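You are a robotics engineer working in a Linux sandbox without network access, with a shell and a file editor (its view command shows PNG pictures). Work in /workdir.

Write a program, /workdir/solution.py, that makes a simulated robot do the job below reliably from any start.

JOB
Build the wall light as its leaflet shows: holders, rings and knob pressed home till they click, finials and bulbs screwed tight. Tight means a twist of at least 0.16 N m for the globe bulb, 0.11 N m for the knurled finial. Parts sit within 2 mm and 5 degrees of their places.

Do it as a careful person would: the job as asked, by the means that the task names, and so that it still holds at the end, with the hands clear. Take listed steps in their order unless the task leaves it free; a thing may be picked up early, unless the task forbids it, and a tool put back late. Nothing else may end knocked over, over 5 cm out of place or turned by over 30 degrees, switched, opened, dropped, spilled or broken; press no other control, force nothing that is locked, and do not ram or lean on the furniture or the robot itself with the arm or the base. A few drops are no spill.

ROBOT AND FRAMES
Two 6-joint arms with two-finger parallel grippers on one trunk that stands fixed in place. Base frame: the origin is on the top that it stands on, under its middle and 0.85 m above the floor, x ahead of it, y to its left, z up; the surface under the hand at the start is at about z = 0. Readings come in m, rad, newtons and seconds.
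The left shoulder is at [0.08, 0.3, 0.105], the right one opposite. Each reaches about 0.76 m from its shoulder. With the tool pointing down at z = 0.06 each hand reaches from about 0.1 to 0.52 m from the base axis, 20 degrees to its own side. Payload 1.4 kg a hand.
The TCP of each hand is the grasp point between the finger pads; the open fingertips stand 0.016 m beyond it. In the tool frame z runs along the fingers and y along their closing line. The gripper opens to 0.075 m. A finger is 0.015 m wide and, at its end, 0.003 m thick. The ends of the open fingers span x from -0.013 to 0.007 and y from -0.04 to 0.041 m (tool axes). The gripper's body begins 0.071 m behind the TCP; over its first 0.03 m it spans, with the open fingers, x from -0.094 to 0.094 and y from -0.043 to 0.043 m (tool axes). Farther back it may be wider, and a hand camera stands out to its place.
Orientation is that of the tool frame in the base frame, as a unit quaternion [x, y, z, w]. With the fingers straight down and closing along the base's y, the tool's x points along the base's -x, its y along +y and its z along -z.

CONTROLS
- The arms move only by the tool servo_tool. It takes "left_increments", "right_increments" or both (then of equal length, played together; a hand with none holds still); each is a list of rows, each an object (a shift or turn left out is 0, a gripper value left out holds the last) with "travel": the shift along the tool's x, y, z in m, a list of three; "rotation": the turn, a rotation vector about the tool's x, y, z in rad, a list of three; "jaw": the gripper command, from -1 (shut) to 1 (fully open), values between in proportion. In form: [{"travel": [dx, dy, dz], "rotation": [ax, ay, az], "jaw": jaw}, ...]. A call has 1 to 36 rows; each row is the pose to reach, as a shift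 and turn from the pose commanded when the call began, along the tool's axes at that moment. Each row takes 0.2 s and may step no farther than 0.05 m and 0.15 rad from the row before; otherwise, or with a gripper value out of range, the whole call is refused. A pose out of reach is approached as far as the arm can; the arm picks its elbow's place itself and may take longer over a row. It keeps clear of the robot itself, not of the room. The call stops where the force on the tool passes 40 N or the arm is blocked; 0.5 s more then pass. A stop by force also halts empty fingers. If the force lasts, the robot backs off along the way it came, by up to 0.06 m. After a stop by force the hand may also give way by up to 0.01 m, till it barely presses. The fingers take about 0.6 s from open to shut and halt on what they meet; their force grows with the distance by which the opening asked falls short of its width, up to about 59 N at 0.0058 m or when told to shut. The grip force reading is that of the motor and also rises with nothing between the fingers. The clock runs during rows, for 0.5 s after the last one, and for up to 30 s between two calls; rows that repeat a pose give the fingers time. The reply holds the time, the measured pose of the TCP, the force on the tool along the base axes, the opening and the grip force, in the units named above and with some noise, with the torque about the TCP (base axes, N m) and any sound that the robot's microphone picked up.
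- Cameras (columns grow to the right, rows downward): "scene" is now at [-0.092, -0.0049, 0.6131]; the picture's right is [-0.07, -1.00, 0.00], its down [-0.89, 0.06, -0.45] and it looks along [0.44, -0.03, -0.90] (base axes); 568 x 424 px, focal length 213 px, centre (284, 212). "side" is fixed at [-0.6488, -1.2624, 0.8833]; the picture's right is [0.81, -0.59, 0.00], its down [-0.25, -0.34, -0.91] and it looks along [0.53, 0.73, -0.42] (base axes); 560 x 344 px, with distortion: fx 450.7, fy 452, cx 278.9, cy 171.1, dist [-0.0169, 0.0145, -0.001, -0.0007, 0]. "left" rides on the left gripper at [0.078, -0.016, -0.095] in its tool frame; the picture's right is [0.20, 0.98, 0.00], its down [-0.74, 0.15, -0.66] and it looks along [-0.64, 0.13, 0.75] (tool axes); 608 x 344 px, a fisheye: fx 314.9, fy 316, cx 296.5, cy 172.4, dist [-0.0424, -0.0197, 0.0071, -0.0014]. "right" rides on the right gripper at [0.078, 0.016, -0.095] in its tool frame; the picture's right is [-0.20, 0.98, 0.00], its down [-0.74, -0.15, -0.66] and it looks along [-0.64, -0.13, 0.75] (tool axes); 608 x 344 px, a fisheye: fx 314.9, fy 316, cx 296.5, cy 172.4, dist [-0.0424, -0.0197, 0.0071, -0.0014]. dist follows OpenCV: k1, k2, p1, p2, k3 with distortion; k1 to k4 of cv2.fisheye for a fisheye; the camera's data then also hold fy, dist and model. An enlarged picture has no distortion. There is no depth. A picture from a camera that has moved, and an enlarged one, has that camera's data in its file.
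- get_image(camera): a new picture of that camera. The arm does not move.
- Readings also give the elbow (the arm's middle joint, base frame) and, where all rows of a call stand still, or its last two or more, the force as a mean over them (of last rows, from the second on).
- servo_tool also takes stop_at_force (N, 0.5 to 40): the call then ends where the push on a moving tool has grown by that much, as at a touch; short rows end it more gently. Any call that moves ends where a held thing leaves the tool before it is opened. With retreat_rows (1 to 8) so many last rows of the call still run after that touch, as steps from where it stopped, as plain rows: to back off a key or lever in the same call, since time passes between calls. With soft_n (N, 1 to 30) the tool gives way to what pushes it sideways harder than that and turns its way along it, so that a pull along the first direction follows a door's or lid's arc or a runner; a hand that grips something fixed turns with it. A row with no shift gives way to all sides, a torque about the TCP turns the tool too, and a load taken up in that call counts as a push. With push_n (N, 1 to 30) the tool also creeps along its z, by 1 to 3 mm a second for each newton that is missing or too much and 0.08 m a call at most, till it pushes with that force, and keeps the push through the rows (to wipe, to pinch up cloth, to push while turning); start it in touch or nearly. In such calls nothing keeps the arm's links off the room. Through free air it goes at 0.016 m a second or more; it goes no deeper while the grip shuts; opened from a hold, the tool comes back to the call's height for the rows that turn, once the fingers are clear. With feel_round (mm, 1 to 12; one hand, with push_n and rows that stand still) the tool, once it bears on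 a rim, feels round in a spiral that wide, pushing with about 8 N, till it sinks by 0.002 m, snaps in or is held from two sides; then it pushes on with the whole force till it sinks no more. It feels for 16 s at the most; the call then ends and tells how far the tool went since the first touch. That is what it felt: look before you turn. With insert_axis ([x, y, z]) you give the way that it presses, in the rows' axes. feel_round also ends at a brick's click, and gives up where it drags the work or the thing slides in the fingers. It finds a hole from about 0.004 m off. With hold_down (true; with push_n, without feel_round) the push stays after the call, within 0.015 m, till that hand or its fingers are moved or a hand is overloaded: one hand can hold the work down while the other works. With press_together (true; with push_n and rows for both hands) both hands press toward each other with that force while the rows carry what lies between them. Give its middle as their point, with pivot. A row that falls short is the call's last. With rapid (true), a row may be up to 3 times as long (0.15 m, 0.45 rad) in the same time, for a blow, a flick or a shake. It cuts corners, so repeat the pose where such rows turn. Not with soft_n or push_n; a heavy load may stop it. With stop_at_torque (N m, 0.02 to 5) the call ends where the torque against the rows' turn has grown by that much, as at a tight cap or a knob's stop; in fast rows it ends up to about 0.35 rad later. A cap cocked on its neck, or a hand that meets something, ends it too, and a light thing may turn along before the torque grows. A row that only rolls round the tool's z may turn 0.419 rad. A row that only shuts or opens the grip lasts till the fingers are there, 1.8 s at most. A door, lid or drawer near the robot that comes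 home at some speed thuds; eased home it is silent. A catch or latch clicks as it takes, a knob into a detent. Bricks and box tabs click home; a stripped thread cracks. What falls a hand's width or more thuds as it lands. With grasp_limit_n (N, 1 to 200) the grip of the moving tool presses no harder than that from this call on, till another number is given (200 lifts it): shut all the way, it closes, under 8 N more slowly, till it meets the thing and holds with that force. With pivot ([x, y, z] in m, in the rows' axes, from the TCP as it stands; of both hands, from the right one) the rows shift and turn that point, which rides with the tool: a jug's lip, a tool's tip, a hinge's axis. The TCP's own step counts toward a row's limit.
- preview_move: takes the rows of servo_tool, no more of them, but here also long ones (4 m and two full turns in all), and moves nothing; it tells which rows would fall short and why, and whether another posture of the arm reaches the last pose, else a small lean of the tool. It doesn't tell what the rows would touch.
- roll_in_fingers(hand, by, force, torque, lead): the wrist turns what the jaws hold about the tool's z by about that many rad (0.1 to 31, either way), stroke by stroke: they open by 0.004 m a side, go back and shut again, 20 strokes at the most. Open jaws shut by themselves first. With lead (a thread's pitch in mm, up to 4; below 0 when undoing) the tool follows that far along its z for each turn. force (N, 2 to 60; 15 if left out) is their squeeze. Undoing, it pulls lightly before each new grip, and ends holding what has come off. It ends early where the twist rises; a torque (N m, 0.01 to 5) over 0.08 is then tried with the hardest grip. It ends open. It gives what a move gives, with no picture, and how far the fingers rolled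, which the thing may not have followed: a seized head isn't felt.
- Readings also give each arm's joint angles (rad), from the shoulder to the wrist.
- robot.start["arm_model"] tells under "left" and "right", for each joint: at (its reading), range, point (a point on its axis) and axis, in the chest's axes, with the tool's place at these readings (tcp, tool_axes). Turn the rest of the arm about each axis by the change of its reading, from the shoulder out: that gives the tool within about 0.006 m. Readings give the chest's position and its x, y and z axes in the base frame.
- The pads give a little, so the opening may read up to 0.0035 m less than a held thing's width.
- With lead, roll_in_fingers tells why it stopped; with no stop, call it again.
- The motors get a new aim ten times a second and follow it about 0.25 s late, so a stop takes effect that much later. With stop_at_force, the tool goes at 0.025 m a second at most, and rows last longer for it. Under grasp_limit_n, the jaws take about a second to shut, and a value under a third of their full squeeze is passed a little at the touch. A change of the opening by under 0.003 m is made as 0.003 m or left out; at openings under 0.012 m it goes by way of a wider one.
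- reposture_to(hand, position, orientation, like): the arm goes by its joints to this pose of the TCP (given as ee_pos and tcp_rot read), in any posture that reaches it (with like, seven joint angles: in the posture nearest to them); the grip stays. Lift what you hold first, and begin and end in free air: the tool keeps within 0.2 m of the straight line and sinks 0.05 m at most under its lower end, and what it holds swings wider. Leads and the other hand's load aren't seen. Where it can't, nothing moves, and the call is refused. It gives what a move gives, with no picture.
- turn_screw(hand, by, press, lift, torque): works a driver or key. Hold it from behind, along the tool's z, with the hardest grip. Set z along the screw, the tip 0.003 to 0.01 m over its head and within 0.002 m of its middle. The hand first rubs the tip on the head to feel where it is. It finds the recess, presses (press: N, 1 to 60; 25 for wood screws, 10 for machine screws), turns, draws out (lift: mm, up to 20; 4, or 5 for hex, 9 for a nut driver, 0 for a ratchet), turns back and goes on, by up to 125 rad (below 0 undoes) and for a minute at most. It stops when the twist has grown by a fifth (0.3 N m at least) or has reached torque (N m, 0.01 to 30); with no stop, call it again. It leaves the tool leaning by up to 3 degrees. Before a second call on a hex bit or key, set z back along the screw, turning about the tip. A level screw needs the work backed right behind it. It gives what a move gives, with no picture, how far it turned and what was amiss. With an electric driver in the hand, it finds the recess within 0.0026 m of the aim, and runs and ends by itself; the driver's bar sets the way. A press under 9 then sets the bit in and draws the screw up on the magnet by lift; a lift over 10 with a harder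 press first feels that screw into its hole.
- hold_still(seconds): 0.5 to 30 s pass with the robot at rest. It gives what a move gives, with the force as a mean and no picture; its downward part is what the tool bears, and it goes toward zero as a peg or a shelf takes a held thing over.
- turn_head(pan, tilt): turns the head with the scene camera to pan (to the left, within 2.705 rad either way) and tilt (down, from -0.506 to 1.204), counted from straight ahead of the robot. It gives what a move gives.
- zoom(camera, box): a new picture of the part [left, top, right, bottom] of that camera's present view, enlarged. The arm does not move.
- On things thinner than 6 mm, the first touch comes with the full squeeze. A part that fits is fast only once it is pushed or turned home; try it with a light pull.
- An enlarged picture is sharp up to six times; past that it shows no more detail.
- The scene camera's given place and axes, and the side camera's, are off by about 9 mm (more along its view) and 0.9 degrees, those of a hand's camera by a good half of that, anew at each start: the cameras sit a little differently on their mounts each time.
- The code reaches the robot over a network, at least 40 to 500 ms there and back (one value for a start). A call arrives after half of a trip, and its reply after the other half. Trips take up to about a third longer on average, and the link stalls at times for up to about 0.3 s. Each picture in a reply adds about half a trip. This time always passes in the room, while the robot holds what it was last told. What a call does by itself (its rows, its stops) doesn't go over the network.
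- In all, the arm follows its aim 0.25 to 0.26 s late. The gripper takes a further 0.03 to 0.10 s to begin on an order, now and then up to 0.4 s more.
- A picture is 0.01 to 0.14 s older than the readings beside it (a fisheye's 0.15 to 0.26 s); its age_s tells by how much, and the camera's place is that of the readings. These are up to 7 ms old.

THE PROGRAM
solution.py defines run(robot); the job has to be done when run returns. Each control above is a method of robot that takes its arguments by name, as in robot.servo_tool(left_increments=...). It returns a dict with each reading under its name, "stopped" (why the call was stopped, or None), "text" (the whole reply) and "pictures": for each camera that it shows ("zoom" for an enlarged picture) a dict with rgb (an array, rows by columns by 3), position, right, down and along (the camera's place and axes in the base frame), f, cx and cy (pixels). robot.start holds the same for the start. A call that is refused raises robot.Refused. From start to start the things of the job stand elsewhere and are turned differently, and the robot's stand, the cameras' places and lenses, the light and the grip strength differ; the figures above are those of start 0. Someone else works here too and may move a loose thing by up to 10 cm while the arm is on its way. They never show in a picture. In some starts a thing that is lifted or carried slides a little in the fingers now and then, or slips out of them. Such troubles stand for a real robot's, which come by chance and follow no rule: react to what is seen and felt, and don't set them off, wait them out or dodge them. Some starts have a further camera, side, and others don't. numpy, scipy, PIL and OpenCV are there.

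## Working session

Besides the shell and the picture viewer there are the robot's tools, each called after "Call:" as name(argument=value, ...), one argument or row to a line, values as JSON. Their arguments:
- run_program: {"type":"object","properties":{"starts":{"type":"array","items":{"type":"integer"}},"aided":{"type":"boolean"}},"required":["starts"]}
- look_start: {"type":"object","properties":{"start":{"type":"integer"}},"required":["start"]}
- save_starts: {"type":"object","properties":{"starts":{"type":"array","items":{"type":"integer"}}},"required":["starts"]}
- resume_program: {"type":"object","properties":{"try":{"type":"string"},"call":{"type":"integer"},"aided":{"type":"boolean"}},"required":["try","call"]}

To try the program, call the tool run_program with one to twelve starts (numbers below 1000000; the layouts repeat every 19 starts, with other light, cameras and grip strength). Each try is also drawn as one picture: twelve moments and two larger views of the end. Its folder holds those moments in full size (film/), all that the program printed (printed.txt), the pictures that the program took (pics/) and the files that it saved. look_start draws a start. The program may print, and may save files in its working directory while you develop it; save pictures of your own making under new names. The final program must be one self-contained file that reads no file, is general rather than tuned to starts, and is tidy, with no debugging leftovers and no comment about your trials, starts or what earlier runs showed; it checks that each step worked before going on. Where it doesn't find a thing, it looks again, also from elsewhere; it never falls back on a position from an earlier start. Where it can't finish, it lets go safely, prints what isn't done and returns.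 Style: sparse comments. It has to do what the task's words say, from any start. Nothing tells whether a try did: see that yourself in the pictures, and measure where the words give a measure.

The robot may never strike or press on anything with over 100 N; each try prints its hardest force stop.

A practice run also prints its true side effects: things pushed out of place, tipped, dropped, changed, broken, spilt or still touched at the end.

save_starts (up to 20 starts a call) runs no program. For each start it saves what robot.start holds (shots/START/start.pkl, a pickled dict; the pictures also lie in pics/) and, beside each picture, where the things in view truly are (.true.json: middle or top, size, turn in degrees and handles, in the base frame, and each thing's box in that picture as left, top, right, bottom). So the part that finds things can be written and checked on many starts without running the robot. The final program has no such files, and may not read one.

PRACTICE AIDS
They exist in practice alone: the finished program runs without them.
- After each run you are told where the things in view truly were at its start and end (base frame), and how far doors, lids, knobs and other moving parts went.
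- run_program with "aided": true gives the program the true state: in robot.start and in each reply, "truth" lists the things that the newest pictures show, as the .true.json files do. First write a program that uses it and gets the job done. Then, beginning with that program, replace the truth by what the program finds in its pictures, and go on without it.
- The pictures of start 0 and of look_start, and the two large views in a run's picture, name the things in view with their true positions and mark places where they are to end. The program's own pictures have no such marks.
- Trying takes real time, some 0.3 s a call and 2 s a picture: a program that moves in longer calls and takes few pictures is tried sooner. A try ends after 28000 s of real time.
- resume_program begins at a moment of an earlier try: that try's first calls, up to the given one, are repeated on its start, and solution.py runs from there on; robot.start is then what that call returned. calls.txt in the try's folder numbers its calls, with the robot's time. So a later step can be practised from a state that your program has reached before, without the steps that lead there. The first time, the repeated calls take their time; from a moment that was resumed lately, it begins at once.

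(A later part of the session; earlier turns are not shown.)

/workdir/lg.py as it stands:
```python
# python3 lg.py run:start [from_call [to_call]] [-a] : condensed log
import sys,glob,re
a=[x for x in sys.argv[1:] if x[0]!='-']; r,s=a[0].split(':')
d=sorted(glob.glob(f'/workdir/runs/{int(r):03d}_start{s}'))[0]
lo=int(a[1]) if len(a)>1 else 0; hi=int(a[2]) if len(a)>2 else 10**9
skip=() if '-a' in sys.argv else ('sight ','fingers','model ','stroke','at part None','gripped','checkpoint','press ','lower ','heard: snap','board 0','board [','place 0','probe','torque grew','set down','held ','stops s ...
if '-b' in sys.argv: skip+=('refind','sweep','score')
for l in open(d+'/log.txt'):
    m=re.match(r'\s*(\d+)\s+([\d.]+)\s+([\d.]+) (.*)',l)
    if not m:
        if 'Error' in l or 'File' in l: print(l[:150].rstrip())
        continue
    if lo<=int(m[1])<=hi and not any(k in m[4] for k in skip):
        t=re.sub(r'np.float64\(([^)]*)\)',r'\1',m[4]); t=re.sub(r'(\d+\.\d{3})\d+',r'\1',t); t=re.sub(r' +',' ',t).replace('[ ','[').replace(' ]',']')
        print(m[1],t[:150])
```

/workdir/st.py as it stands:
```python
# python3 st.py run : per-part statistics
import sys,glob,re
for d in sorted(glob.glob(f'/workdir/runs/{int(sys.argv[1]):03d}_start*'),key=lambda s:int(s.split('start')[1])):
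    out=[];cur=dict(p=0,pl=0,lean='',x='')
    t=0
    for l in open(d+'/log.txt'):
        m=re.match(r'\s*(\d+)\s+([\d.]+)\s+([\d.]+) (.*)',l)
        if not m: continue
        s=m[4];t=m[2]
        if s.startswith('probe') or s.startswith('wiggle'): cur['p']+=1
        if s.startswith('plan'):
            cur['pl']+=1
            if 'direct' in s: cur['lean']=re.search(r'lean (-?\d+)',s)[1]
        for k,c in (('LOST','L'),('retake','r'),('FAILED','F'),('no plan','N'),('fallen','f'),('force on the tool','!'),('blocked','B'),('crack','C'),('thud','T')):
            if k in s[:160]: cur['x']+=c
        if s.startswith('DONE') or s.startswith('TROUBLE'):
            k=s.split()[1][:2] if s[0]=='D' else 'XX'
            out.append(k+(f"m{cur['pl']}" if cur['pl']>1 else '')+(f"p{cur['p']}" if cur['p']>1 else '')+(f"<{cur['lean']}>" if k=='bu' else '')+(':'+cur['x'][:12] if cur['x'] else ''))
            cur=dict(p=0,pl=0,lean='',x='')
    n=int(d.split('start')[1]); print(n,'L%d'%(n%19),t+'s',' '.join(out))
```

Call:
run_program(
  starts=[82,83,84,85,86,87,88,43,93,92,90,40],
)

```text
start 82: the program ran to its end; ended at 2331 s after 1152 calls; force stops 0; side effects: none; picture: runs/043_start82/film.png
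truly, at the start (base frame, m): light backboard middle [0.289, 0.291, 0.027], turned 8.0 degrees; rosette middle [0.305, 0.505, 0.011], turned -90.0 degrees; amber shade middle [0.238, 0.076, 0.012], turned -90.0 degrees; rosette middle [0.305, 0.583, 0.011], turned -90.0 degrees; amber shade middle [0.238, -0.012, 0.012], turned -90.0 degrees; rosette middle [0.305, 0.661, 0.011], turned -90.0 degrees; amber shade middle [0.238, -0.1, 0.012], turned -90.0 degrees; cover plate middle [0.408, 0.59, 0.013], turned -90.0 degrees; lamp holder middle [0.155, 0.712, 0.013], turned -87.0 degrees; shade ring middle [0.332, 0.025, 0.013], turned 109.0 degrees; globe bulb middle [0.395, 0.1, 0.03], turned -44.0 degrees; lamp holder middle [0.139, 0.641, 0.013], turned -126.0 degrees; shade ring middle [0.332, -0.031, 0.013], turned 104.0 degrees; globe bulb middle [0.421, 0.023, 0.024], turned 92.0 degrees; lamp holder middle [0.096, 0.481, 0.013], turned 56.0 degrees; shade ring middle [0.318, -0.084, 0.013], turned -90.0 degrees
truly, at the end (base frame, m): light backboard middle [0.288, 0.292, 0.027], turned 8.0 degrees; rosette middle [0.287, 0.305, 0.05], turned -128.0 degrees; amber shade middle [0.286, 0.305, 0.063], turned -24.0 degrees; rosette middle [0.367, 0.315, 0.05], turned -127.0 degrees; amber shade middle [0.207, 0.294, 0.063], turned -34.0 degrees; rosette middle [0.208, 0.294, 0.05], turned -142.0 degrees; amber shade middle [0.365, 0.316, 0.063], turned -8.0 degrees; cover plate middle [0.286, 0.304, 0.036], turned -172.0 degrees; lamp holder middle [0.287, 0.305, 0.048], turned -84.0 degrees; shade ring middle [0.207, 0.294, 0.067], turned 175.0 degrees; globe bulb middle [0.207, 0.294, 0.092], turned -128.0 degrees; lamp holder middle [0.366, 0.316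, 0.048], turned 105.0 degrees; shade ring middle [0.287, 0.305, 0.067], turned -175.0 degrees; globe bulb middle [0.287, 0.305, 0.092], turned 151.0 degrees; lamp holder middle [0.207, 0.294, 0.048], turned 121.0 degrees; shade ring middle [0.366, 0.316, 0.067], turned -113.0 degrees
left: []

start 83: the program ran to its end; ended at 2125 s after 1024 calls; force stops 0; side effects: none; picture: runs/043_start83/film.png
truly, at the start (base frame, m): light backboard middle [0.309, 0.286, 0.027], turned -147.0 degrees; rosette middle [0.278, 0.485, 0.011], turned -133.0 degrees; amber shade middle [0.241, 0.088, 0.012], turned -92.0 degrees; rosette middle [0.305, 0.583, 0.011], turned -90.0 degrees; amber shade middle [0.239, 0.0, 0.012], turned -92.0 degrees; rosette middle [0.338, 0.66, 0.011], turned 176.0 degrees; amber shade middle [0.236, -0.088, 0.012], turned -92.0 degrees; cover plate middle [0.408, 0.59, 0.013], turned -90.0 degrees; lamp holder middle [0.225, 0.549, 0.018], turned 52.0 degrees; shade ring middle [0.321, 0.085, 0.013], turned -92.0 degrees; globe bulb middle [0.429, 0.074, 0.024], turned 22.0 degrees; lamp holder middle [0.118, 0.468, 0.013], turned 164.0 degrees; shade ring middle [0.319, 0.005, 0.013], turned -92.0 degrees; globe bulb middle [0.397, -0.001, 0.042], turned -92.0 degrees; lamp holder middle [0.125, 0.602, 0.013], turned 94.0 degrees; shade ring middle [0.316, -0.075, 0.013], turned -92.0 degrees
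truly, at the end (base frame, m): light backboard middle [0.31, 0.286, 0.027], turned -147.0 degrees; rosette middle [0.317, 0.274, 0.05], turned 172.0 degrees; amber shade middle [0.383, 0.318, 0.063], turned -43.0 degrees; rosette middle [0.383, 0.319, 0.05], turned -118.0 degrees; amber shade middle [0.317, 0.275, 0.063], turned -29.0 degrees; rosette middle [0.25, 0.231, 0.05], turned 75.0 degrees; amber shade middle [0.25, 0.231, 0.063], turned 1.0 degrees; cover plate middle [0.317, 0.275, 0.036], turned -147.0 degrees; lamp holder middle [0.317, 0.275, 0.048], turned -113.0 degrees; shade ring middle [0.384, 0.319, 0.067], turned -89.0 degrees; globe bulb middle [0.317, 0.275, 0.092], turned 126.0 degrees; lamp holder middle [0.384, 0.319, 0.048], turned 174.0 degrees; shade ring middle [0.317, 0.275, 0.067], turned 46.0 degrees; globe bulb middle [0.384, 0.319, 0.092], turned -51.0 degrees; lamp holder middle [0.25, 0.231, 0.048], turned 63.0 degrees; shade ring middle [0.25, 0.231, 0.067], turned 45.0 degrees
left: []

start 84: the program ran to its end; ended at 464 s after 262 calls; force stops 0; side effects: none; picture: runs/043_start84/film.png
truly, at the start (base frame, m): light backboard middle [0.266, 0.301, 0.027], turned 123.0 degrees; rosette middle [0.305, 0.505, 0.011], turned -90.0 degrees; amber shade middle [0.238, 0.076, 0.012], turned -90.0 degrees; rosette middle [0.305, 0.583, 0.011], turned -90.0 degrees; amber shade middle [0.238, -0.012, 0.012], turned -90.0 degrees; rosette middle [0.272, 0.66, 0.011], turned 154.0 degrees; amber shade middle [0.238, -0.1, 0.012], turned -90.0 degrees; cover plate middle [0.408, 0.59, 0.013], turned -90.0 degrees; lamp holder middle [0.088, 0.456, 0.013], turned 165.0 degrees; shade ring middle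 [0.318, 0.076, 0.013], turned -90.0 degrees; globe bulb middle [0.396, 0.076, 0.042], turned -90.0 degrees; lamp holder middle [0.225, 0.542, 0.018], turned -171.0 degrees; shade ring middle [0.329, -0.032, 0.013], turned -6.0 degrees; globe bulb middle [0.396, -0.008, 0.042], turned -90.0 degrees; lamp holder middle [0.059, 0.606, 0.013], turned 114.0 degrees; shade ring middle [0.318, -0.084, 0.013], turned -90.0 degrees
truly, at the end (base frame, m): 
no holder is to be found
left: ['1 x holder', '1 x plate', '2 x finial', '3 x rosette', '3 x shade', '3 x ring', '3 x bulb', '1 x knob']

start 85: the program ran to its end; ended at 1027 s after 490 calls; force stops 0; side effects: none; picture: runs/043_start85/film.png
truly, at the start (base frame, m): light backboard middle [0.309, 0.199, 0.027], turned 12.0 degrees; rosette middle [0.305, 0.405, 0.011], turned -90.0 degrees; amber shade middle [0.238, -0.024, 0.012], turned -90.0 degrees; rosette middle [0.296, 0.48, 0.011], turned 35.0 degrees; amber shade middle [0.238, -0.112, 0.012], turned -90.0 degrees; rosette middle [0.305, 0.561, 0.011], turned -90.0 degrees; amber shade middle [0.238, -0.2, 0.012], turned -90.0 degrees; cover plate middle [0.408, 0.49, 0.013], turned -90.0 degrees; lamp holder middle [0.218, 0.498, 0.017], turned -11.0 degrees; shade ring middle [0.302, 0.0, 0.013], turned 112.0 degrees; globe bulb middle [0.452, 0.115, 0.02], turned -104.0 degrees; lamp holder middle [0.082, 0.476, 0.013], turned 117.0 degrees; shade ring middle [0.331, -0.126, 0.013], turned 44.0 degrees; globe bulb middle [0.396, -0.108, 0.042], turned -90.0 degrees; lamp holder middle [0.143, 0.552, 0.013], turned 112.0 degrees; shade ring middle [0.318, -0.184, 0.013], turned -90.0 degrees
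truly, at the end (base frame, m): light backboard middle [0.308, 0.199, 0.027], turned 12.0 degrees; rosette middle [0.305, 0.405, 0.011], turned -90.0 degrees; amber shade middle [0.238, -0.024, 0.012], turned -90.0 degrees; rosette middle [0.296, 0.48, 0.011], turned 35.0 degrees; amber shade middle [0.238, -0.112, 0.012], turned -90.0 degrees; rosette middle [0.305, 0.561, 0.011], turned -90.0 degrees; amber shade middle [0.238, -0.2, 0.012], turned -90.0 degrees; cover plate middle [0.305, 0.212, 0.036], turned -168.0 degrees; lamp holder middle [0.227, 0.195, 0.048], turned 54.0 degrees; shade ring middle [0.302, 0.0, 0.013], turned 112.0 degrees; globe bulb middle [0.452, 0.115, 0.02], turned -104.0 degrees; lamp holder middle [0.384, 0.229, 0.048], turned -91.0 degrees; shade ring middle [0.331, -0.126, 0.013], turned 44.0 degrees; globe bulb middle [0.396, -0.108, 0.042], turned -90.0 degrees; lamp holder middle [0.305, 0.212, 0.048], turned -106.0 degrees; shade ring middle [0.318, -0.184, 0.013], turned -90.0 degrees
no finial is to be found
left: ['1 x finial', '3 x rosette', '3 x shade', '3 x ring', '3 x bulb', '1 x knob']

start 86: the program ran to its end; ended at 2058 s after 1005 calls; force stops 0; side effects: none; picture: runs/043_start86/film.png
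truly, at the start (base frame, m): light backboard middle [0.319, 0.288, 0.027], turned -92.0 degrees; rosette middle [0.305, 0.505, 0.011], turned -90.0 degrees; amber shade middle [0.238, 0.076, 0.012], turned -90.0 degrees; rosette middle [0.305, 0.583, 0.011], turned -90.0 degrees; amber shade middle [0.257, -0.011, 0.012], turned 93.0 degrees; rosette middle [0.323, 0.679, 0.011], turned 16.0 degrees; amber shade middle [0.238, -0.1, 0.012], turned -90.0 degrees; cover plate middle [0.408, 0.59, 0.013], turned -90.0 degrees; lamp holder middle [0.148, 0.458, 0.013], turned -126.0 degrees; shade ring middle [0.325, 0.066, 0.013], turned -43.0 degrees; globe bulb middle [0.44, 0.107, 0.023], turned 63.0 degrees; lamp holder middle [0.124, 0.533, 0.013], turned -54.0 degrees; shade ring middle [0.318, -0.004, 0.013], turned -90.0 degrees; globe bulb middle [0.396, -0.008, 0.042], turned -90.0 degrees; lamp holder middle [0.177, 0.632, 0.013], turned 89.0 degrees; shade ring middle [0.318, -0.084, 0.013], turned -90.0 degrees
truly, at the end (base frame, m): light backboard middle [0.321, 0.288, 0.027], turned -93.0 degrees; rosette middle [0.334, 0.288, 0.05], turned 124.0 degrees; amber shade middle [0.338, 0.368, 0.063], turned 12.0 degrees; rosette middle [0.338, 0.368, 0.05], turned -93.0 degrees; amber shade middle [0.333, 0.287, 0.063], turned 48.0 degrees; rosette middle [0.33, 0.208, 0.05], turned -47.0 degrees; amber shade middle [0.33, 0.208, 0.063], turned -46.0 degrees; cover plate middle [0.335, 0.288, 0.036], turned 87.0 degrees; lamp holder middle [0.334, 0.288, 0.048], turned 178.0 degrees; shade ring middle [0.338, 0.368, 0.067], turned 75.0 degrees; globe bulb middle [0.33, 0.208, 0.092], turned 176.0 degrees; lamp holder middle [0.338, 0.368, 0.048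], turned -173.0 degrees; shade ring middle [0.334, 0.288, 0.067], turned 42.0 degrees; globe bulb middle [0.338, 0.368, 0.092], turned -36.0 degrees; lamp holder middle [0.33, 0.208, 0.048], turned 62.0 degrees; shade ring middle [0.33, 0.208, 0.067], turned 42.0 degrees
left: []

start 87: the program ran to its end; ended at 2689 s after 1201 calls; force stops 0; side effects: none; picture: runs/043_start87/film.png
truly, at the start (base frame, m): light backboard middle [0.283, 0.189, 0.027], turned 37.0 degrees; rosette middle [0.305, 0.405, 0.011], turned -90.0 degrees; amber shade middle [0.238, -0.024, 0.012], turned -90.0 degrees; rosette middle [0.305, 0.483, 0.011], turned -90.0 degrees; amber shade middle [0.243, -0.125, 0.012], turned -5.0 degrees; rosette middle [0.305, 0.561, 0.011], turned -90.0 degrees; amber shade middle [0.238, -0.2, 0.012], turned -90.0 degrees; cover plate middle [0.408, 0.49, 0.013], turned -90.0 degrees; lamp holder middle [0.106, 0.531, 0.013], turned -166.0 degrees; shade ring middle [0.318, -0.024, 0.013], turned -90.0 degrees; globe bulb middle [0.377, -0.002, 0.028], turned -86.0 degrees; lamp holder middle [0.077, 0.599, 0.013], turned -41.0 degrees; shade ring middle [0.311, -0.118, 0.013], turned 96.0 degrees; globe bulb middle [0.396, -0.108, 0.042], turned -90.0 degrees; lamp holder middle [0.235, 0.518, 0.031], turned -90.0 degrees; shade ring middle [0.318, -0.184, 0.013], turned -90.0 degrees
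truly, at the end (base frame, m): light backboard middle [0.283, 0.189, 0.027], turned 37.0 degrees; rosette middle [0.212, 0.151, 0.05], turned 158.0 degrees; amber shade middle [0.212, 0.151, 0.063], turned -23.0 degrees; rosette middle [0.276, 0.199, 0.05], turned -97.0 degrees; amber shade middle [0.275, 0.199, 0.063], turned -42.0 degrees; rosette middle [0.339, 0.248, 0.05], turned -143.0 degrees; amber shade middle [0.34, 0.247, 0.063], turned -23.0 degrees; cover plate middle [0.276, 0.198, 0.036], turned -143.0 degrees; lamp holder middle [0.276, 0.199, 0.048], turned -139.0 degrees; shade ring middle [0.212, 0.151, 0.067], turned -9.0 degrees; globe bulb middle [0.339, 0.247, 0.092], turned -121.0 degrees; lamp holder middle [0.339, 0.247, 0.048], turned 93.0 degrees; shade ring middle [0.276, 0.199, 0.067], turned 134.0 degrees; globe bulb middle [0.212, 0.151, 0.092], turned -47.0 degrees; lamp holder middle [0.212, 0.151, 0.048], turned -173.0 degrees; shade ring middle [0.339, 0.247, 0.067], turned -38.0 degrees
the knob will not go home
left: ['1 x knob']

start 88: the program ran to its end; ended at 2170 s after 1028 calls; force stops 0; side effects: none; picture: runs/043_start88/film.png
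truly, at the start (base frame, m): light backboard middle [0.292, 0.292, 0.027], turned 54.0 degrees; rosette middle [0.305, 0.505, 0.011], turned -90.0 degrees; amber shade middle [0.238, 0.076, 0.012], turned -90.0 degrees; rosette middle [0.295, 0.593, 0.011], turned -65.0 degrees; amber shade middle [0.238, -0.012, 0.012], turned -90.0 degrees; rosette middle [0.259, 0.684, 0.011], turned -149.0 degrees; amber shade middle [0.238, -0.1, 0.012], turned -90.0 degrees; cover plate middle [0.408, 0.59, 0.013], turned -90.0 degrees; lamp holder middle [0.073, 0.531, 0.013], turned -28.0 degrees; shade ring middle [0.316, 0.077, 0.013], turned -88.0 degrees; globe bulb middle [0.356, 0.083, 0.025], turned 146.0 degrees; lamp holder middle [0.174, 0.561, 0.012], turned 163.0 degrees; shade ring middle [0.306, 0.018, 0.013], turned 9.0 degrees; globe bulb middle [0.423, -0.017, 0.027], turned 77.0 degrees; lamp holder middle [0.242, 0.635, 0.017], turned 57.0 degrees; shade ring middle [0.323, -0.07, 0.013], turned 147.0 degrees
truly, at the end (base frame, m): light backboard middle [0.292, 0.292, 0.027], turned 54.0 degrees; rosette middle [0.235, 0.235, 0.05], turned -97.0 degrees; amber shade middle [0.282, 0.3, 0.063], turned -22.0 degrees; rosette middle [0.281, 0.3, 0.05], turned -87.0 degrees; amber shade middle [0.234, 0.236, 0.063], turned -9.0 degrees; rosette middle [0.329, 0.365, 0.05], turned -140.0 degrees; amber shade middle [0.328, 0.365, 0.063], turned 11.0 degrees; cover plate middle [0.283, 0.3, 0.036], turned -126.0 degrees; lamp holder middle [0.234, 0.235, 0.048], turned 152.0 degrees; shade ring middle [0.328, 0.365, 0.067], turned -65.0 degrees; globe bulb middle [0.234, 0.235, 0.092], turned 156.0 degrees; lamp holder middle [0.328, 0.365, 0.048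], turned -179.0 degrees; shade ring middle [0.234, 0.235, 0.067], turned 33.0 degrees; globe bulb middle [0.281, 0.3, 0.092], turned 178.0 degrees; lamp holder middle [0.281, 0.3, 0.048], turned 4.0 degrees; shade ring middle [0.281, 0.3, 0.067], turned 112.0 degrees
left: []

start 43: the program ran to its end; ended at 2118 s after 985 calls; force stops 0; side effects: none; picture: runs/043_start43/film.png
truly, at the start (base frame, m): light backboard middle [0.344, 0.2, 0.027], turned -97.0 degrees; rosette middle [0.305, 0.405, 0.011], turned -90.0 degrees; amber shade middle [0.238, -0.024, 0.012], turned -90.0 degrees; rosette middle [0.305, 0.483, 0.011], turned -90.0 degrees; amber shade middle [0.238, -0.112, 0.012], turned -90.0 degrees; rosette middle [0.273, 0.575, 0.011], turned -16.0 degrees; amber shade middle [0.238, -0.2, 0.012], turned -90.0 degrees; cover plate middle [0.408, 0.49, 0.013], turned -90.0 degrees; lamp holder middle [0.149, 0.496, 0.013], turned 176.0 degrees; shade ring middle [0.318, -0.024, 0.013], turned -90.0 degrees; globe bulb middle [0.396, -0.024, 0.042], turned -90.0 degrees; lamp holder middle [0.088, 0.527, 0.013], turned -116.0 degrees; shade ring middle [0.333, -0.079, 0.013], turned 8.0 degrees; globe bulb middle [0.396, -0.108, 0.042], turned -90.0 degrees; lamp holder middle [0.128, 0.39, 0.013], turned -80.0 degrees; shade ring middle [0.318, -0.184, 0.013], turned -90.0 degrees
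truly, at the end (base frame, m): light backboard middle [0.345, 0.2, 0.027], turned -97.0 degrees; rosette middle [0.368, 0.278, 0.05], turned -81.0 degrees; amber shade middle [0.367, 0.278, 0.063], turned 8.0 degrees; rosette middle [0.347, 0.119, 0.05], turned -173.0 degrees; amber shade middle [0.357, 0.199, 0.063], turned -173.0 degrees; rosette middle [0.358, 0.199, 0.05], turned -171.0 degrees; amber shade middle [0.348, 0.119, 0.063], turned -66.0 degrees; cover plate middle [0.358, 0.199, 0.036], turned 83.0 degrees; lamp holder middle [0.368, 0.278, 0.048], turned 173.0 degrees; shade ring middle [0.368, 0.278, 0.067], turned 23.0 degrees; globe bulb middle [0.368, 0.278, 0.092], turned -62.0 degrees; lamp holder middle [0.358, 0.198, 0.048], turned 147.0 degrees; shade ring middle [0.358, 0.198, 0.067], turned 151.0 degrees; globe bulb middle [0.358, 0.198, 0.092], turned -62.0 degrees; lamp holder middle [0.348, 0.119, 0.048], turned -157.0 degrees; shade ring middle [0.348, 0.119, 0.067], turned -39.0 degrees
left: []

start 93: the program ran to its end; ended at 2345 s after 1108 calls; force stops 0; side effects: none; picture: runs/043_start93/film.png
truly, at the start (base frame, m): light backboard middle [0.308, 0.086, 0.027], turned -60.0 degrees; rosette middle [0.326, 0.29, 0.011], turned 142.0 degrees; amber shade middle [0.238, -0.124, 0.012], turned -90.0 degrees; rosette middle [0.24, 0.431, 0.011], turned 117.0 degrees; amber shade middle [0.238, -0.212, 0.012], turned -90.0 degrees; rosette middle [0.332, 0.443, 0.011], turned -4.0 degrees; amber shade middle [0.238, -0.3, 0.012], turned -90.0 degrees; cover plate middle [0.408, 0.39, 0.013], turned -90.0 degrees; lamp holder middle [0.082, 0.436, 0.012], turned 152.0 degrees; shade ring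 middle [0.326, -0.133, 0.013], turned 71.0 degrees; globe bulb middle [0.396, -0.124, 0.042], turned -90.0 degrees; lamp holder middle [0.137, 0.283, 0.012], turned -18.0 degrees; shade ring middle [0.301, -0.19, 0.013], turned 167.0 degrees; globe bulb middle [0.437, -0.221, 0.024], turned 3.0 degrees; lamp holder middle [0.078, 0.516, 0.013], turned 8.0 degrees; shade ring middle [0.312, -0.309, 0.013], turned 23.0 degrees
truly, at the end (base frame, m): light backboard middle [0.308, 0.085, 0.027], turned -60.0 degrees; rosette middle [0.359, 0.023, 0.05], turned 98.0 degrees; amber shade middle [0.281, 0.161, 0.063], turned 16.0 degrees; rosette middle [0.32, 0.092, 0.05], turned 28.0 degrees; amber shade middle [0.32, 0.092, 0.063], turned -159.0 degrees; rosette middle [0.281, 0.161, 0.05], turned -79.0 degrees; amber shade middle [0.36, 0.023, 0.063], turned -45.0 degrees; cover plate middle [0.32, 0.092, 0.036], turned 119.0 degrees; lamp holder middle [0.28, 0.161, 0.048], turned 4.0 degrees; shade ring middle [0.319, 0.092, 0.067], turned 115.0 degrees; globe bulb middle [0.28, 0.161, 0.092], turned -56.0 degrees; lamp holder middle [0.359, 0.022, 0.048], turned -156.0 degrees; shade ring middle [0.28, 0.161, 0.067], turned -149.0 degrees; globe bulb middle [0.359, 0.022, 0.092], turned 111.0 degrees; lamp holder middle [0.319, 0.092, 0.048], turned 145.0 degrees; shade ring middle [0.359, 0.022, 0.067], turned 82.0 degrees
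left: []

start 92: the program ran to its end; ended at 2060 s after 893 calls; force stops 0; side effects: none; picture: runs/043_start92/film.png
truly, at the start (base frame, m): light backboard middle [0.348, 0.301, 0.027], turned -89.0 degrees; rosette middle [0.304, 0.486, 0.011], turned -48.0 degrees; amber shade middle [0.238, 0.076, 0.012], turned -90.0 degrees; rosette middle [0.305, 0.583, 0.011], turned -90.0 degrees; amber shade middle [0.238, -0.012, 0.012], turned -90.0 degrees; rosette middle [0.321, 0.688, 0.011], turned -47.0 degrees; amber shade middle [0.238, -0.1, 0.012], turned -90.0 degrees; cover plate middle [0.408, 0.59, 0.013], turned -90.0 degrees; lamp holder middle [0.103, 0.478, 0.013], turned -54.0 degrees; shade ring middle [0.317, 0.1, 0.013], turned -45.0 degrees; globe bulb middle [0.396, 0.076, 0.042], turned -90.0 degrees; lamp holder middle [0.085, 0.642, 0.013], turned 18.0 degrees; shade ring middle [0.336, 0.011, 0.013], turned -12.0 degrees; globe bulb middle [0.434, -0.035, 0.024], turned -95.0 degrees; lamp holder middle [0.135, 0.55, 0.013], turned -156.0 degrees; shade ring middle [0.331, -0.056, 0.013], turned 39.0 degrees
truly, at the end (base frame, m): light backboard middle [0.348, 0.301, 0.027], turned -89.0 degrees; rosette middle [0.362, 0.301, 0.05], turned 148.0 degrees; amber shade middle [0.362, 0.302, 0.063], turned -95.0 degrees; rosette middle [0.36, 0.381, 0.05], turned -91.0 degrees; amber shade middle [0.36, 0.381, 0.063], turned 14.0 degrees; rosette middle [0.363, 0.221, 0.05], turned -75.0 degrees; amber shade middle [0.363, 0.222, 0.063], turned -39.0 degrees; cover plate middle [0.361, 0.302, 0.036], turned 91.0 degrees; lamp holder middle [0.36, 0.381, 0.048], turned -164.0 degrees; shade ring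 middle [0.361, 0.301, 0.067], turned 45.0 degrees; globe bulb middle [0.36, 0.381, 0.092], turned -38.0 degrees; lamp holder middle [0.361, 0.301, 0.048], turned 173.0 degrees; shade ring middle [0.36, 0.381, 0.067], turned 48.0 degrees; globe bulb middle [0.362, 0.221, 0.092], turned -126.0 degrees; lamp holder middle [0.362, 0.221, 0.048], turned 155.0 degrees; shade ring middle [0.362, 0.221, 0.067], turned -172.0 degrees
left: []

start 90: the program ran to its end; ended at 2893 s after 1283 calls; force stops 0; side effects: none; picture: runs/043_start90/film.png
truly, at the start (base frame, m): light backboard middle [0.309, 0.187, 0.027], turned 149.0 degrees; rosette middle [0.292, 0.408, 0.011], turned -168.0 degrees; amber shade middle [0.253, -0.005, 0.012], turned 10.0 degrees; rosette middle [0.317, 0.486, 0.011], turned -63.0 degrees; amber shade middle [0.245, -0.084, 0.012], turned -87.0 degrees; rosette middle [0.305, 0.561, 0.011], turned -90.0 degrees; amber shade middle [0.249, -0.172, 0.012], turned -87.0 degrees; cover plate middle [0.408, 0.49, 0.013], turned -90.0 degrees; lamp holder middle [0.138, 0.474, 0.013], turned 100.0 degrees; shade ring middle [0.321, 0.007, 0.013], turned -87.0 degrees; globe bulb middle [0.412, 0.037, 0.024], turned 121.0 degrees; lamp holder middle [0.147, 0.547, 0.013], turned 12.0 degrees; shade ring middle [0.317, -0.084, 0.013], turned -14.0 degrees; globe bulb middle [0.403, -0.073, 0.042], turned -87.0 degrees; lamp holder middle [0.15, 0.392, 0.013], turned -55.0 degrees; shade ring middle [0.318, -0.157, 0.013], turned -135.0 degrees
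truly, at the end (base frame, m): light backboard middle [0.309, 0.188, 0.027], turned 149.0 degrees; rosette middle [0.234, 0.218, 0.05], turned 133.0 degrees; amber shade middle [0.37, 0.135, 0.063], turned 53.0 degrees; rosette middle [0.302, 0.177, 0.05], turned -124.0 degrees; amber shade middle [0.303, 0.176, 0.063], turned -58.0 degrees; rosette middle [0.372, 0.135, 0.05], turned -165.0 degrees; amber shade middle [0.234, 0.218, 0.063], turned -29.0 degrees; cover plate middle [0.302, 0.176, 0.036], turned 149.0 degrees; lamp holder middle [0.302, 0.176, 0.048], turned -105.0 degrees; shade ring middle [0.371, 0.135, 0.067], turned -75.0 degrees; globe bulb middle [0.234, 0.218, 0.092], turned 89.0 degrees; lamp holder middle [0.371, 0.135, 0.048], turned 130.0 degrees; shade ring middle [0.302, 0.176, 0.067], turned 103.0 degrees; globe bulb middle [0.371, 0.135, 0.092], turned -63.0 degrees; lamp holder middle [0.234, 0.218, 0.048], turned 119.0 degrees; shade ring middle [0.234, 0.218, 0.067], turned -77.0 degrees
left: []

start 40: the program ran to its end; ended at 2217 s after 1042 calls; force stops 0; side effects: none; picture: runs/043_start40/film.png
truly, at the start (base frame, m): light backboard middle [0.273, 0.103, 0.027], turned -51.0 degrees; rosette middle [0.305, 0.305, 0.011], turned -90.0 degrees; amber shade middle [0.235, -0.122, 0.012], turned -90.0 degrees; rosette middle [0.289, 0.38, 0.011], turned 10.0 degrees; amber shade middle [0.235, -0.21, 0.012], turned -90.0 degrees; rosette middle [0.305, 0.461, 0.011], turned -90.0 degrees; amber shade middle [0.235, -0.298, 0.012], turned -90.0 degrees; cover plate middle [0.408, 0.39, 0.013], turned -90.0 degrees; lamp holder middle [0.228, 0.416, 0.018], turned -167.0 degrees; shade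 ring middle [0.327, -0.098, 0.013], turned 94.0 degrees; globe bulb middle [0.429, -0.147, 0.025], turned -22.0 degrees; lamp holder middle [0.133, 0.402, 0.012], turned -39.0 degrees; shade ring middle [0.3, -0.174, 0.013], turned 8.0 degrees; globe bulb middle [0.424, -0.232, 0.024], turned 0.0 degrees; lamp holder middle [0.144, 0.504, 0.013], turned -127.0 degrees; shade ring middle [0.3, -0.26, 0.013], turned -143.0 degrees
truly, at the end (base frame, m): light backboard middle [0.275, 0.104, 0.027], turned -50.0 degrees; rosette middle [0.335, 0.051, 0.05], turned -125.0 degrees; amber shade middle [0.233, 0.174, 0.063], turned -170.0 degrees; rosette middle [0.285, 0.113, 0.05], turned -58.0 degrees; amber shade middle [0.285, 0.113, 0.063], turned -155.0 degrees; rosette middle [0.233, 0.174, 0.05], turned -169.0 degrees; amber shade middle [0.336, 0.051, 0.063], turned 130.0 degrees; cover plate middle [0.284, 0.111, 0.036], turned 130.0 degrees; lamp holder middle [0.285, 0.112, 0.048], turned 89.0 degrees; shade ring middle [0.234, 0.174, 0.067], turned 132.0 degrees; globe bulb middle [0.43, -0.147, 0.024], turned -20.0 degrees; lamp holder middle [0.234, 0.174, 0.048], turned -82.0 degrees; shade ring middle [0.285, 0.112, 0.067], turned 33.0 degrees; globe bulb middle [0.285, 0.112, 0.092], turned 50.0 degrees; lamp holder middle [0.336, 0.051, 0.048], turned -55.0 degrees; shade ring middle [0.336, 0.051, 0.067], turned -88.0 degrees
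w, kind, bench.floor, near, others, 2, among)
            ~~~~^^^^^^^^^^^^^^^^^^^^^^^^^^^^^^^^^^^^^^^^^^^^^^^^^
  File "solution.py", line 827, in spot
    trials = [(*slide(small, kind.shape, placed(uv, *p), 0.7 * size + 4), p) for p in [(0, 0, 0)] + postures]
                ~~~~~^^^^^^^^^^^^^^^^^^^^^^^^^^^^^^^^^^^^^^^^^^^^^^^^^^^
  File "solution.py", line 743, in slide
    ways = np.round(np.arctan2(trace.normal[pick, 1], trace.normal[pick, 0]) / (math.pi / 8)).astype(int) % 16
                               ~~~~~~~~~~~~^^^^^^^^^
IndexError: index 0 is out of bounds for axis 0 with size 0
```

```bash
cd /workdir && python3 st.py 43 && wc -l src/*.py
```

```text
40 L2 2216.9s hom2 hom3 hom3 plm2p3:L fi fim3 rop4 rop4 rop4 shp3 shp3 shp3 ri rip3 ri bu<30> bum5p2<30>
43 L5 2117.6s hom2 hom2 hom10 plp5 fi fim2 rop4 rop4 rop4 shp3 shp3 shp3 ri ri rim2 bu<12> bup2<24> bu<30> knp6
82 L6 2330.4s hom4 hom3 hom3 plp3 fi fim7 rop4 rop4 rop4 shp3 shp3 shm2p3 ri ri ri bum2<30>:Fr bum3<30> bum2<30> kn
83 L7 2124.8s hom4 hom2 hom3 plp3 fim3 fim3p4 rop4 rop4 rop4 shp3 shp3 shp3 ri ri ri bup2<12> bu<54> bum2p2<30> kn
84 L8 463.5s hom4 hom2 XX:NN
85 L9 1026.2s hom2 hom4 hom2 plp3 fi XX
86 L10 2056.6s hom3:L hom3 hom5:L plp3 fim3 fim3 rop4 rom2p4 rop4 shp3 shp3 shp3 ri ri ri bu<12> bu<30> bu<42> kn
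87 L11 2688.4s ho hom4 hom3 plp3 fim2 fim2 rop4 rop4 rop4 shp3 shp3 shp3 ri ri ri bu<18> bu<30> bup3<48>:Fr XXm17:FfrFfNNNffff
88 L12 2169.5s hom2 hom2 hom3p4 plp3 fi fip3 rop4 rop4 rop4 shp3 shp3 shp3 ri ri ri bu<42> bum2<30> bum2<36> kn
90 L14 2892.5s hom3p3 hom2 hom4 plp4 fim3 fim3 rop4 rop4 rop4 shp3 shp3 shp3 ri ri ri bup2<18> bu<30> bum3<36> kn
92 L16 2059.3s hom3 hom3p3 hom2 plp3 fi fi rop4 rop4 rop4 shp3 shp3 shp3 ri rip2 ri bu<12> bu<24> bu<42> knp9:Ffr
93 L17 2345.3s hom8:L hom3 hom8:Lf plp3 fim3 fim2 rop4 rop4 rop4 shp3 shp8 shp3 ri ri ri bu<24> bu<30> bum2p2<30> kn
   195 src/a_geom.py
   373 src/b_vision.py
   316 src/c_parts.py
   238 src/d_arm.py
   143 src/e_space.py
   278 src/f_bench.py
   156 src/g_survey.py
   404 src/h_handler.py
   330 src/i_job.py
  2433 total
```

```bash
cd /workdir && python3 lg.py 43:84 | tail -70
```

```text
68 track 0.87 [0.07 0.1 -0.12 0.27 0.45 0.83]
96  bulb [396.1 79.2 57.4] axis [0.01 0. 1.] score 0.85 sharp 1629 
96  bulb [395.3 -4.6 57.9] axis [0.02 0. 1.] score 0.89 sharp 1525 
96  bulb [395.4 -88.5 57.1] axis [0.01 -0. 1.] score 0.90 sharp 1506 
96  finial [356.7 661. 13.9] axis [-0.51 -0.86 0.09] score 0.79 sharp 1731 
96  finial [365.2 583. 14.3] axis [0.98 0.11 0.17] score 0.84 sharp 1900 
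96  holder [65.4 612.6 15.2] axis [0.41 -0.91 0.01] score 1.00 sharp 1841 
96  holder [229.9 545.6 20.4] axis [0.99 0.16 -0.] score 1.00 sharp 2057 
96  holder [93.1 460.5 14.9] axis [-0.96 0.27 0.02] score 1.00 sharp 1971 
96  knob [181.6 572.3 7.8] axis [0. 0. 1.] score 0.93 sharp 1847 
96  plate [414.5 592.8 14.9] axis [-0. -0. 1.] score 0.84 sharp 1933 
96  ring [320.9 79.8 11.5] axis [-0. -0. 1.] score 0.99 sharp 1718 
96  ring [319.7 -80.6 11.6] axis [-0. -0. 1.] score 0.75 sharp 1590 
96  ring [331.1 -28.5 11.9] axis [-0. -0. 1.] score 0.89 sharp 1591 
96  rosette [278.8 663.8 10.6] axis [0. 0. 1.] score 0.83 sharp 1824 
96  rosette [310.4 587.3 9.7] axis [0. 0. 1.] score 0.91 sharp 1790 
96  rosette [310.2 508.3 10.4] axis [0. 0. 1.] score 0.98 sharp 1901 
96  shade [240.6 80.3 11.] axis [-0. -0. 1.] score 1.00 sharp 1820 
96  shade [240.1 -7.9 11.] axis [-0. 0. 1.] score 0.80 sharp 1701 
96  shade [239.6 -96.4 11.] axis [-0. -0. 1.] score 0.92 sharp 1675 
96 plan holder left cost 2.11 [93.12 460.52 14.92] lean 54 0.34 0.041 0.62 0.041 [140. 633.71 25.5] 0.001
99 refind holder [1.0, 1.0] [-0.89 1.8 -0.98] [-0.97 0.26 0.02] False
102 refind holder [0.81] [-0.17 0.22 1.03] [-0.96 0.27 0.06] False
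115 release 0.037 0.036
116 plan holder left direct cost 0.01 [140.28 635.42 25.5] lean 0 0.00 0.041 0.01 0.041 [301.38 230.78 47.7] 0.001
118 refind holder [1.0] [-0.93 -0.32 1.83] [-0. -0. -1.] True
118 plan holder left cost 2.09 [65.41 612.64 15.22] lean -42 0.53 0.041 0.47 0.041 [100. 573.71 25.5] 0.001
120 refind holder [0.91, 0.9] [-1.04 0.18 -0.34] [0.4 -0.92 0.01] True
122 refind holder [0.94] [0.78 -0.62 0.43] [0.4 -0.92 -0.01] True
134 release 0.037 0.037
135 plan holder left direct cost 0.02 [100.52 572.98 25.5] lean 0 0.01 0.041 0.01 0.041 [301.38 230.78 47.7] 0.001
137 refind holder [0.95] [-0.44 -0.82 1.59] [0. -0. 1.] True
157 straighten [3.4 -1.5 1.2] [0.06 -0.01 0.03]
159 release 0.037 0.036
161 DONE holder (-0.08, 0.013) True
161 plan holder left cost 3.81 [229.94 545.58 20.44] lean 60 1.51 0.035 0.84 0.041 [100. 573.71 25.5] 0.001
163 refind holder [1.0, 1.0] [0.17 1.03 -1.13] [0.99 0.16 -0.01] True
165 refind holder [1.0] [0.55 -0.06 0.29] [0.99 0.16 -0.] False
177 release 0.037 0.037
178 plan holder left direct cost 0.02 [101.12 576.29 25.5] lean 0 0.01 0.041 0.00 0.041 [257.89 297.72 47.7] 0.001
180 refind holder [0.96] [0.52 0.36 1.78] [0. -0. 1.] True
199 release 0.037 0.037
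201 DONE holder (0.0, 0.013) True
201 no plan holder [array([139.35, 635.1 , 27.33])]
203 refind holder [1.0, 1.0] [-1.04 -0.06 0.5] [-0.01 0. -1.] True
203 no plan holder [array([138.32, 635.05, 27.83])]
205 refind holder [1.0, 1.0] [-0.09 0.14 -0.01] [-0.01 0. -1.] True
260 TROUBLE no holder is to be found
260  bulb [396.1 79.2 57.4] axis [0.01 0. 1.] score 0.85 sharp 1629 
260  bulb [395.3 -4.6 57.9] axis [0.02 0. 1.] score 0.89 sharp 1525 
260  bulb [395.4 -88.5 57.1] axis [0.01 -0. 1.] score 0.90 sharp 1506 
260  finial [356.7 661. 13.9] axis [-0.51 -0.86 0.09] score 0.79 sharp 1731 
260  finial [365.2 583. 14.3] axis [0.98 0.11 0.17] score 0.84 sharp 1900 
260  holder [301.4 231.1 47.7] axis [0. 0. 1.] score 0.95 sharp 5679 fitted
260  holder [258.2 298.4 47.7] axis [0. 0. 1.] score 0.96 sharp 5678 fitted
260  holder [138.2 635.2 27.8] axis [-0.01 0. -1.] score 1.00 sharp 5492 
260  knob [181.6 572.3 7.8] axis [0. 0. 1.] score 0.93 sharp 1847 
260  plate [414.5 592.8 14.9] axis [-0. -0. 1.] score 0.84 sharp 1933 
260  ring [320.9 79.8 11.5] axis [-0. -0. 1.] score 0.99 sharp 1718 
260  ring [319.7 -80.6 11.6] axis [-0. -0. 1.] score 0.75 sharp 1590 
260  ring [331.1 -28.5 11.9] axis [-0. -0. 1.] score 0.89 sharp 1591 
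260  rosette [278.8 663.8 10.6] axis [0. 0. 1.] score 0.83 sharp 1824 
260  rosette [310.4 587.3 9.7] axis [0. 0. 1.] score 0.91 sharp 1790 
260  rosette [310.2 508.3 10.4] axis [0. 0. 1.] score 0.98 sharp 1901 
260  shade [240.6 80.3 11.] axis [-0. -0. 1.] score 1.00 sharp 1820 
260  shade [240.1 -7.9 11.] axis [-0. 0. 1.] score 0.80 sharp 1701 
260  shade [239.6 -96.4 11.] axis [-0. -0. 1.] score 0.92 sharp 1675 
261 left: ['1 x holder', '1 x plate', '2 x finial', '3 x rosette', '3 x shade', '3 x ring', '3 x bulb', '1 x knob']
262 end
```

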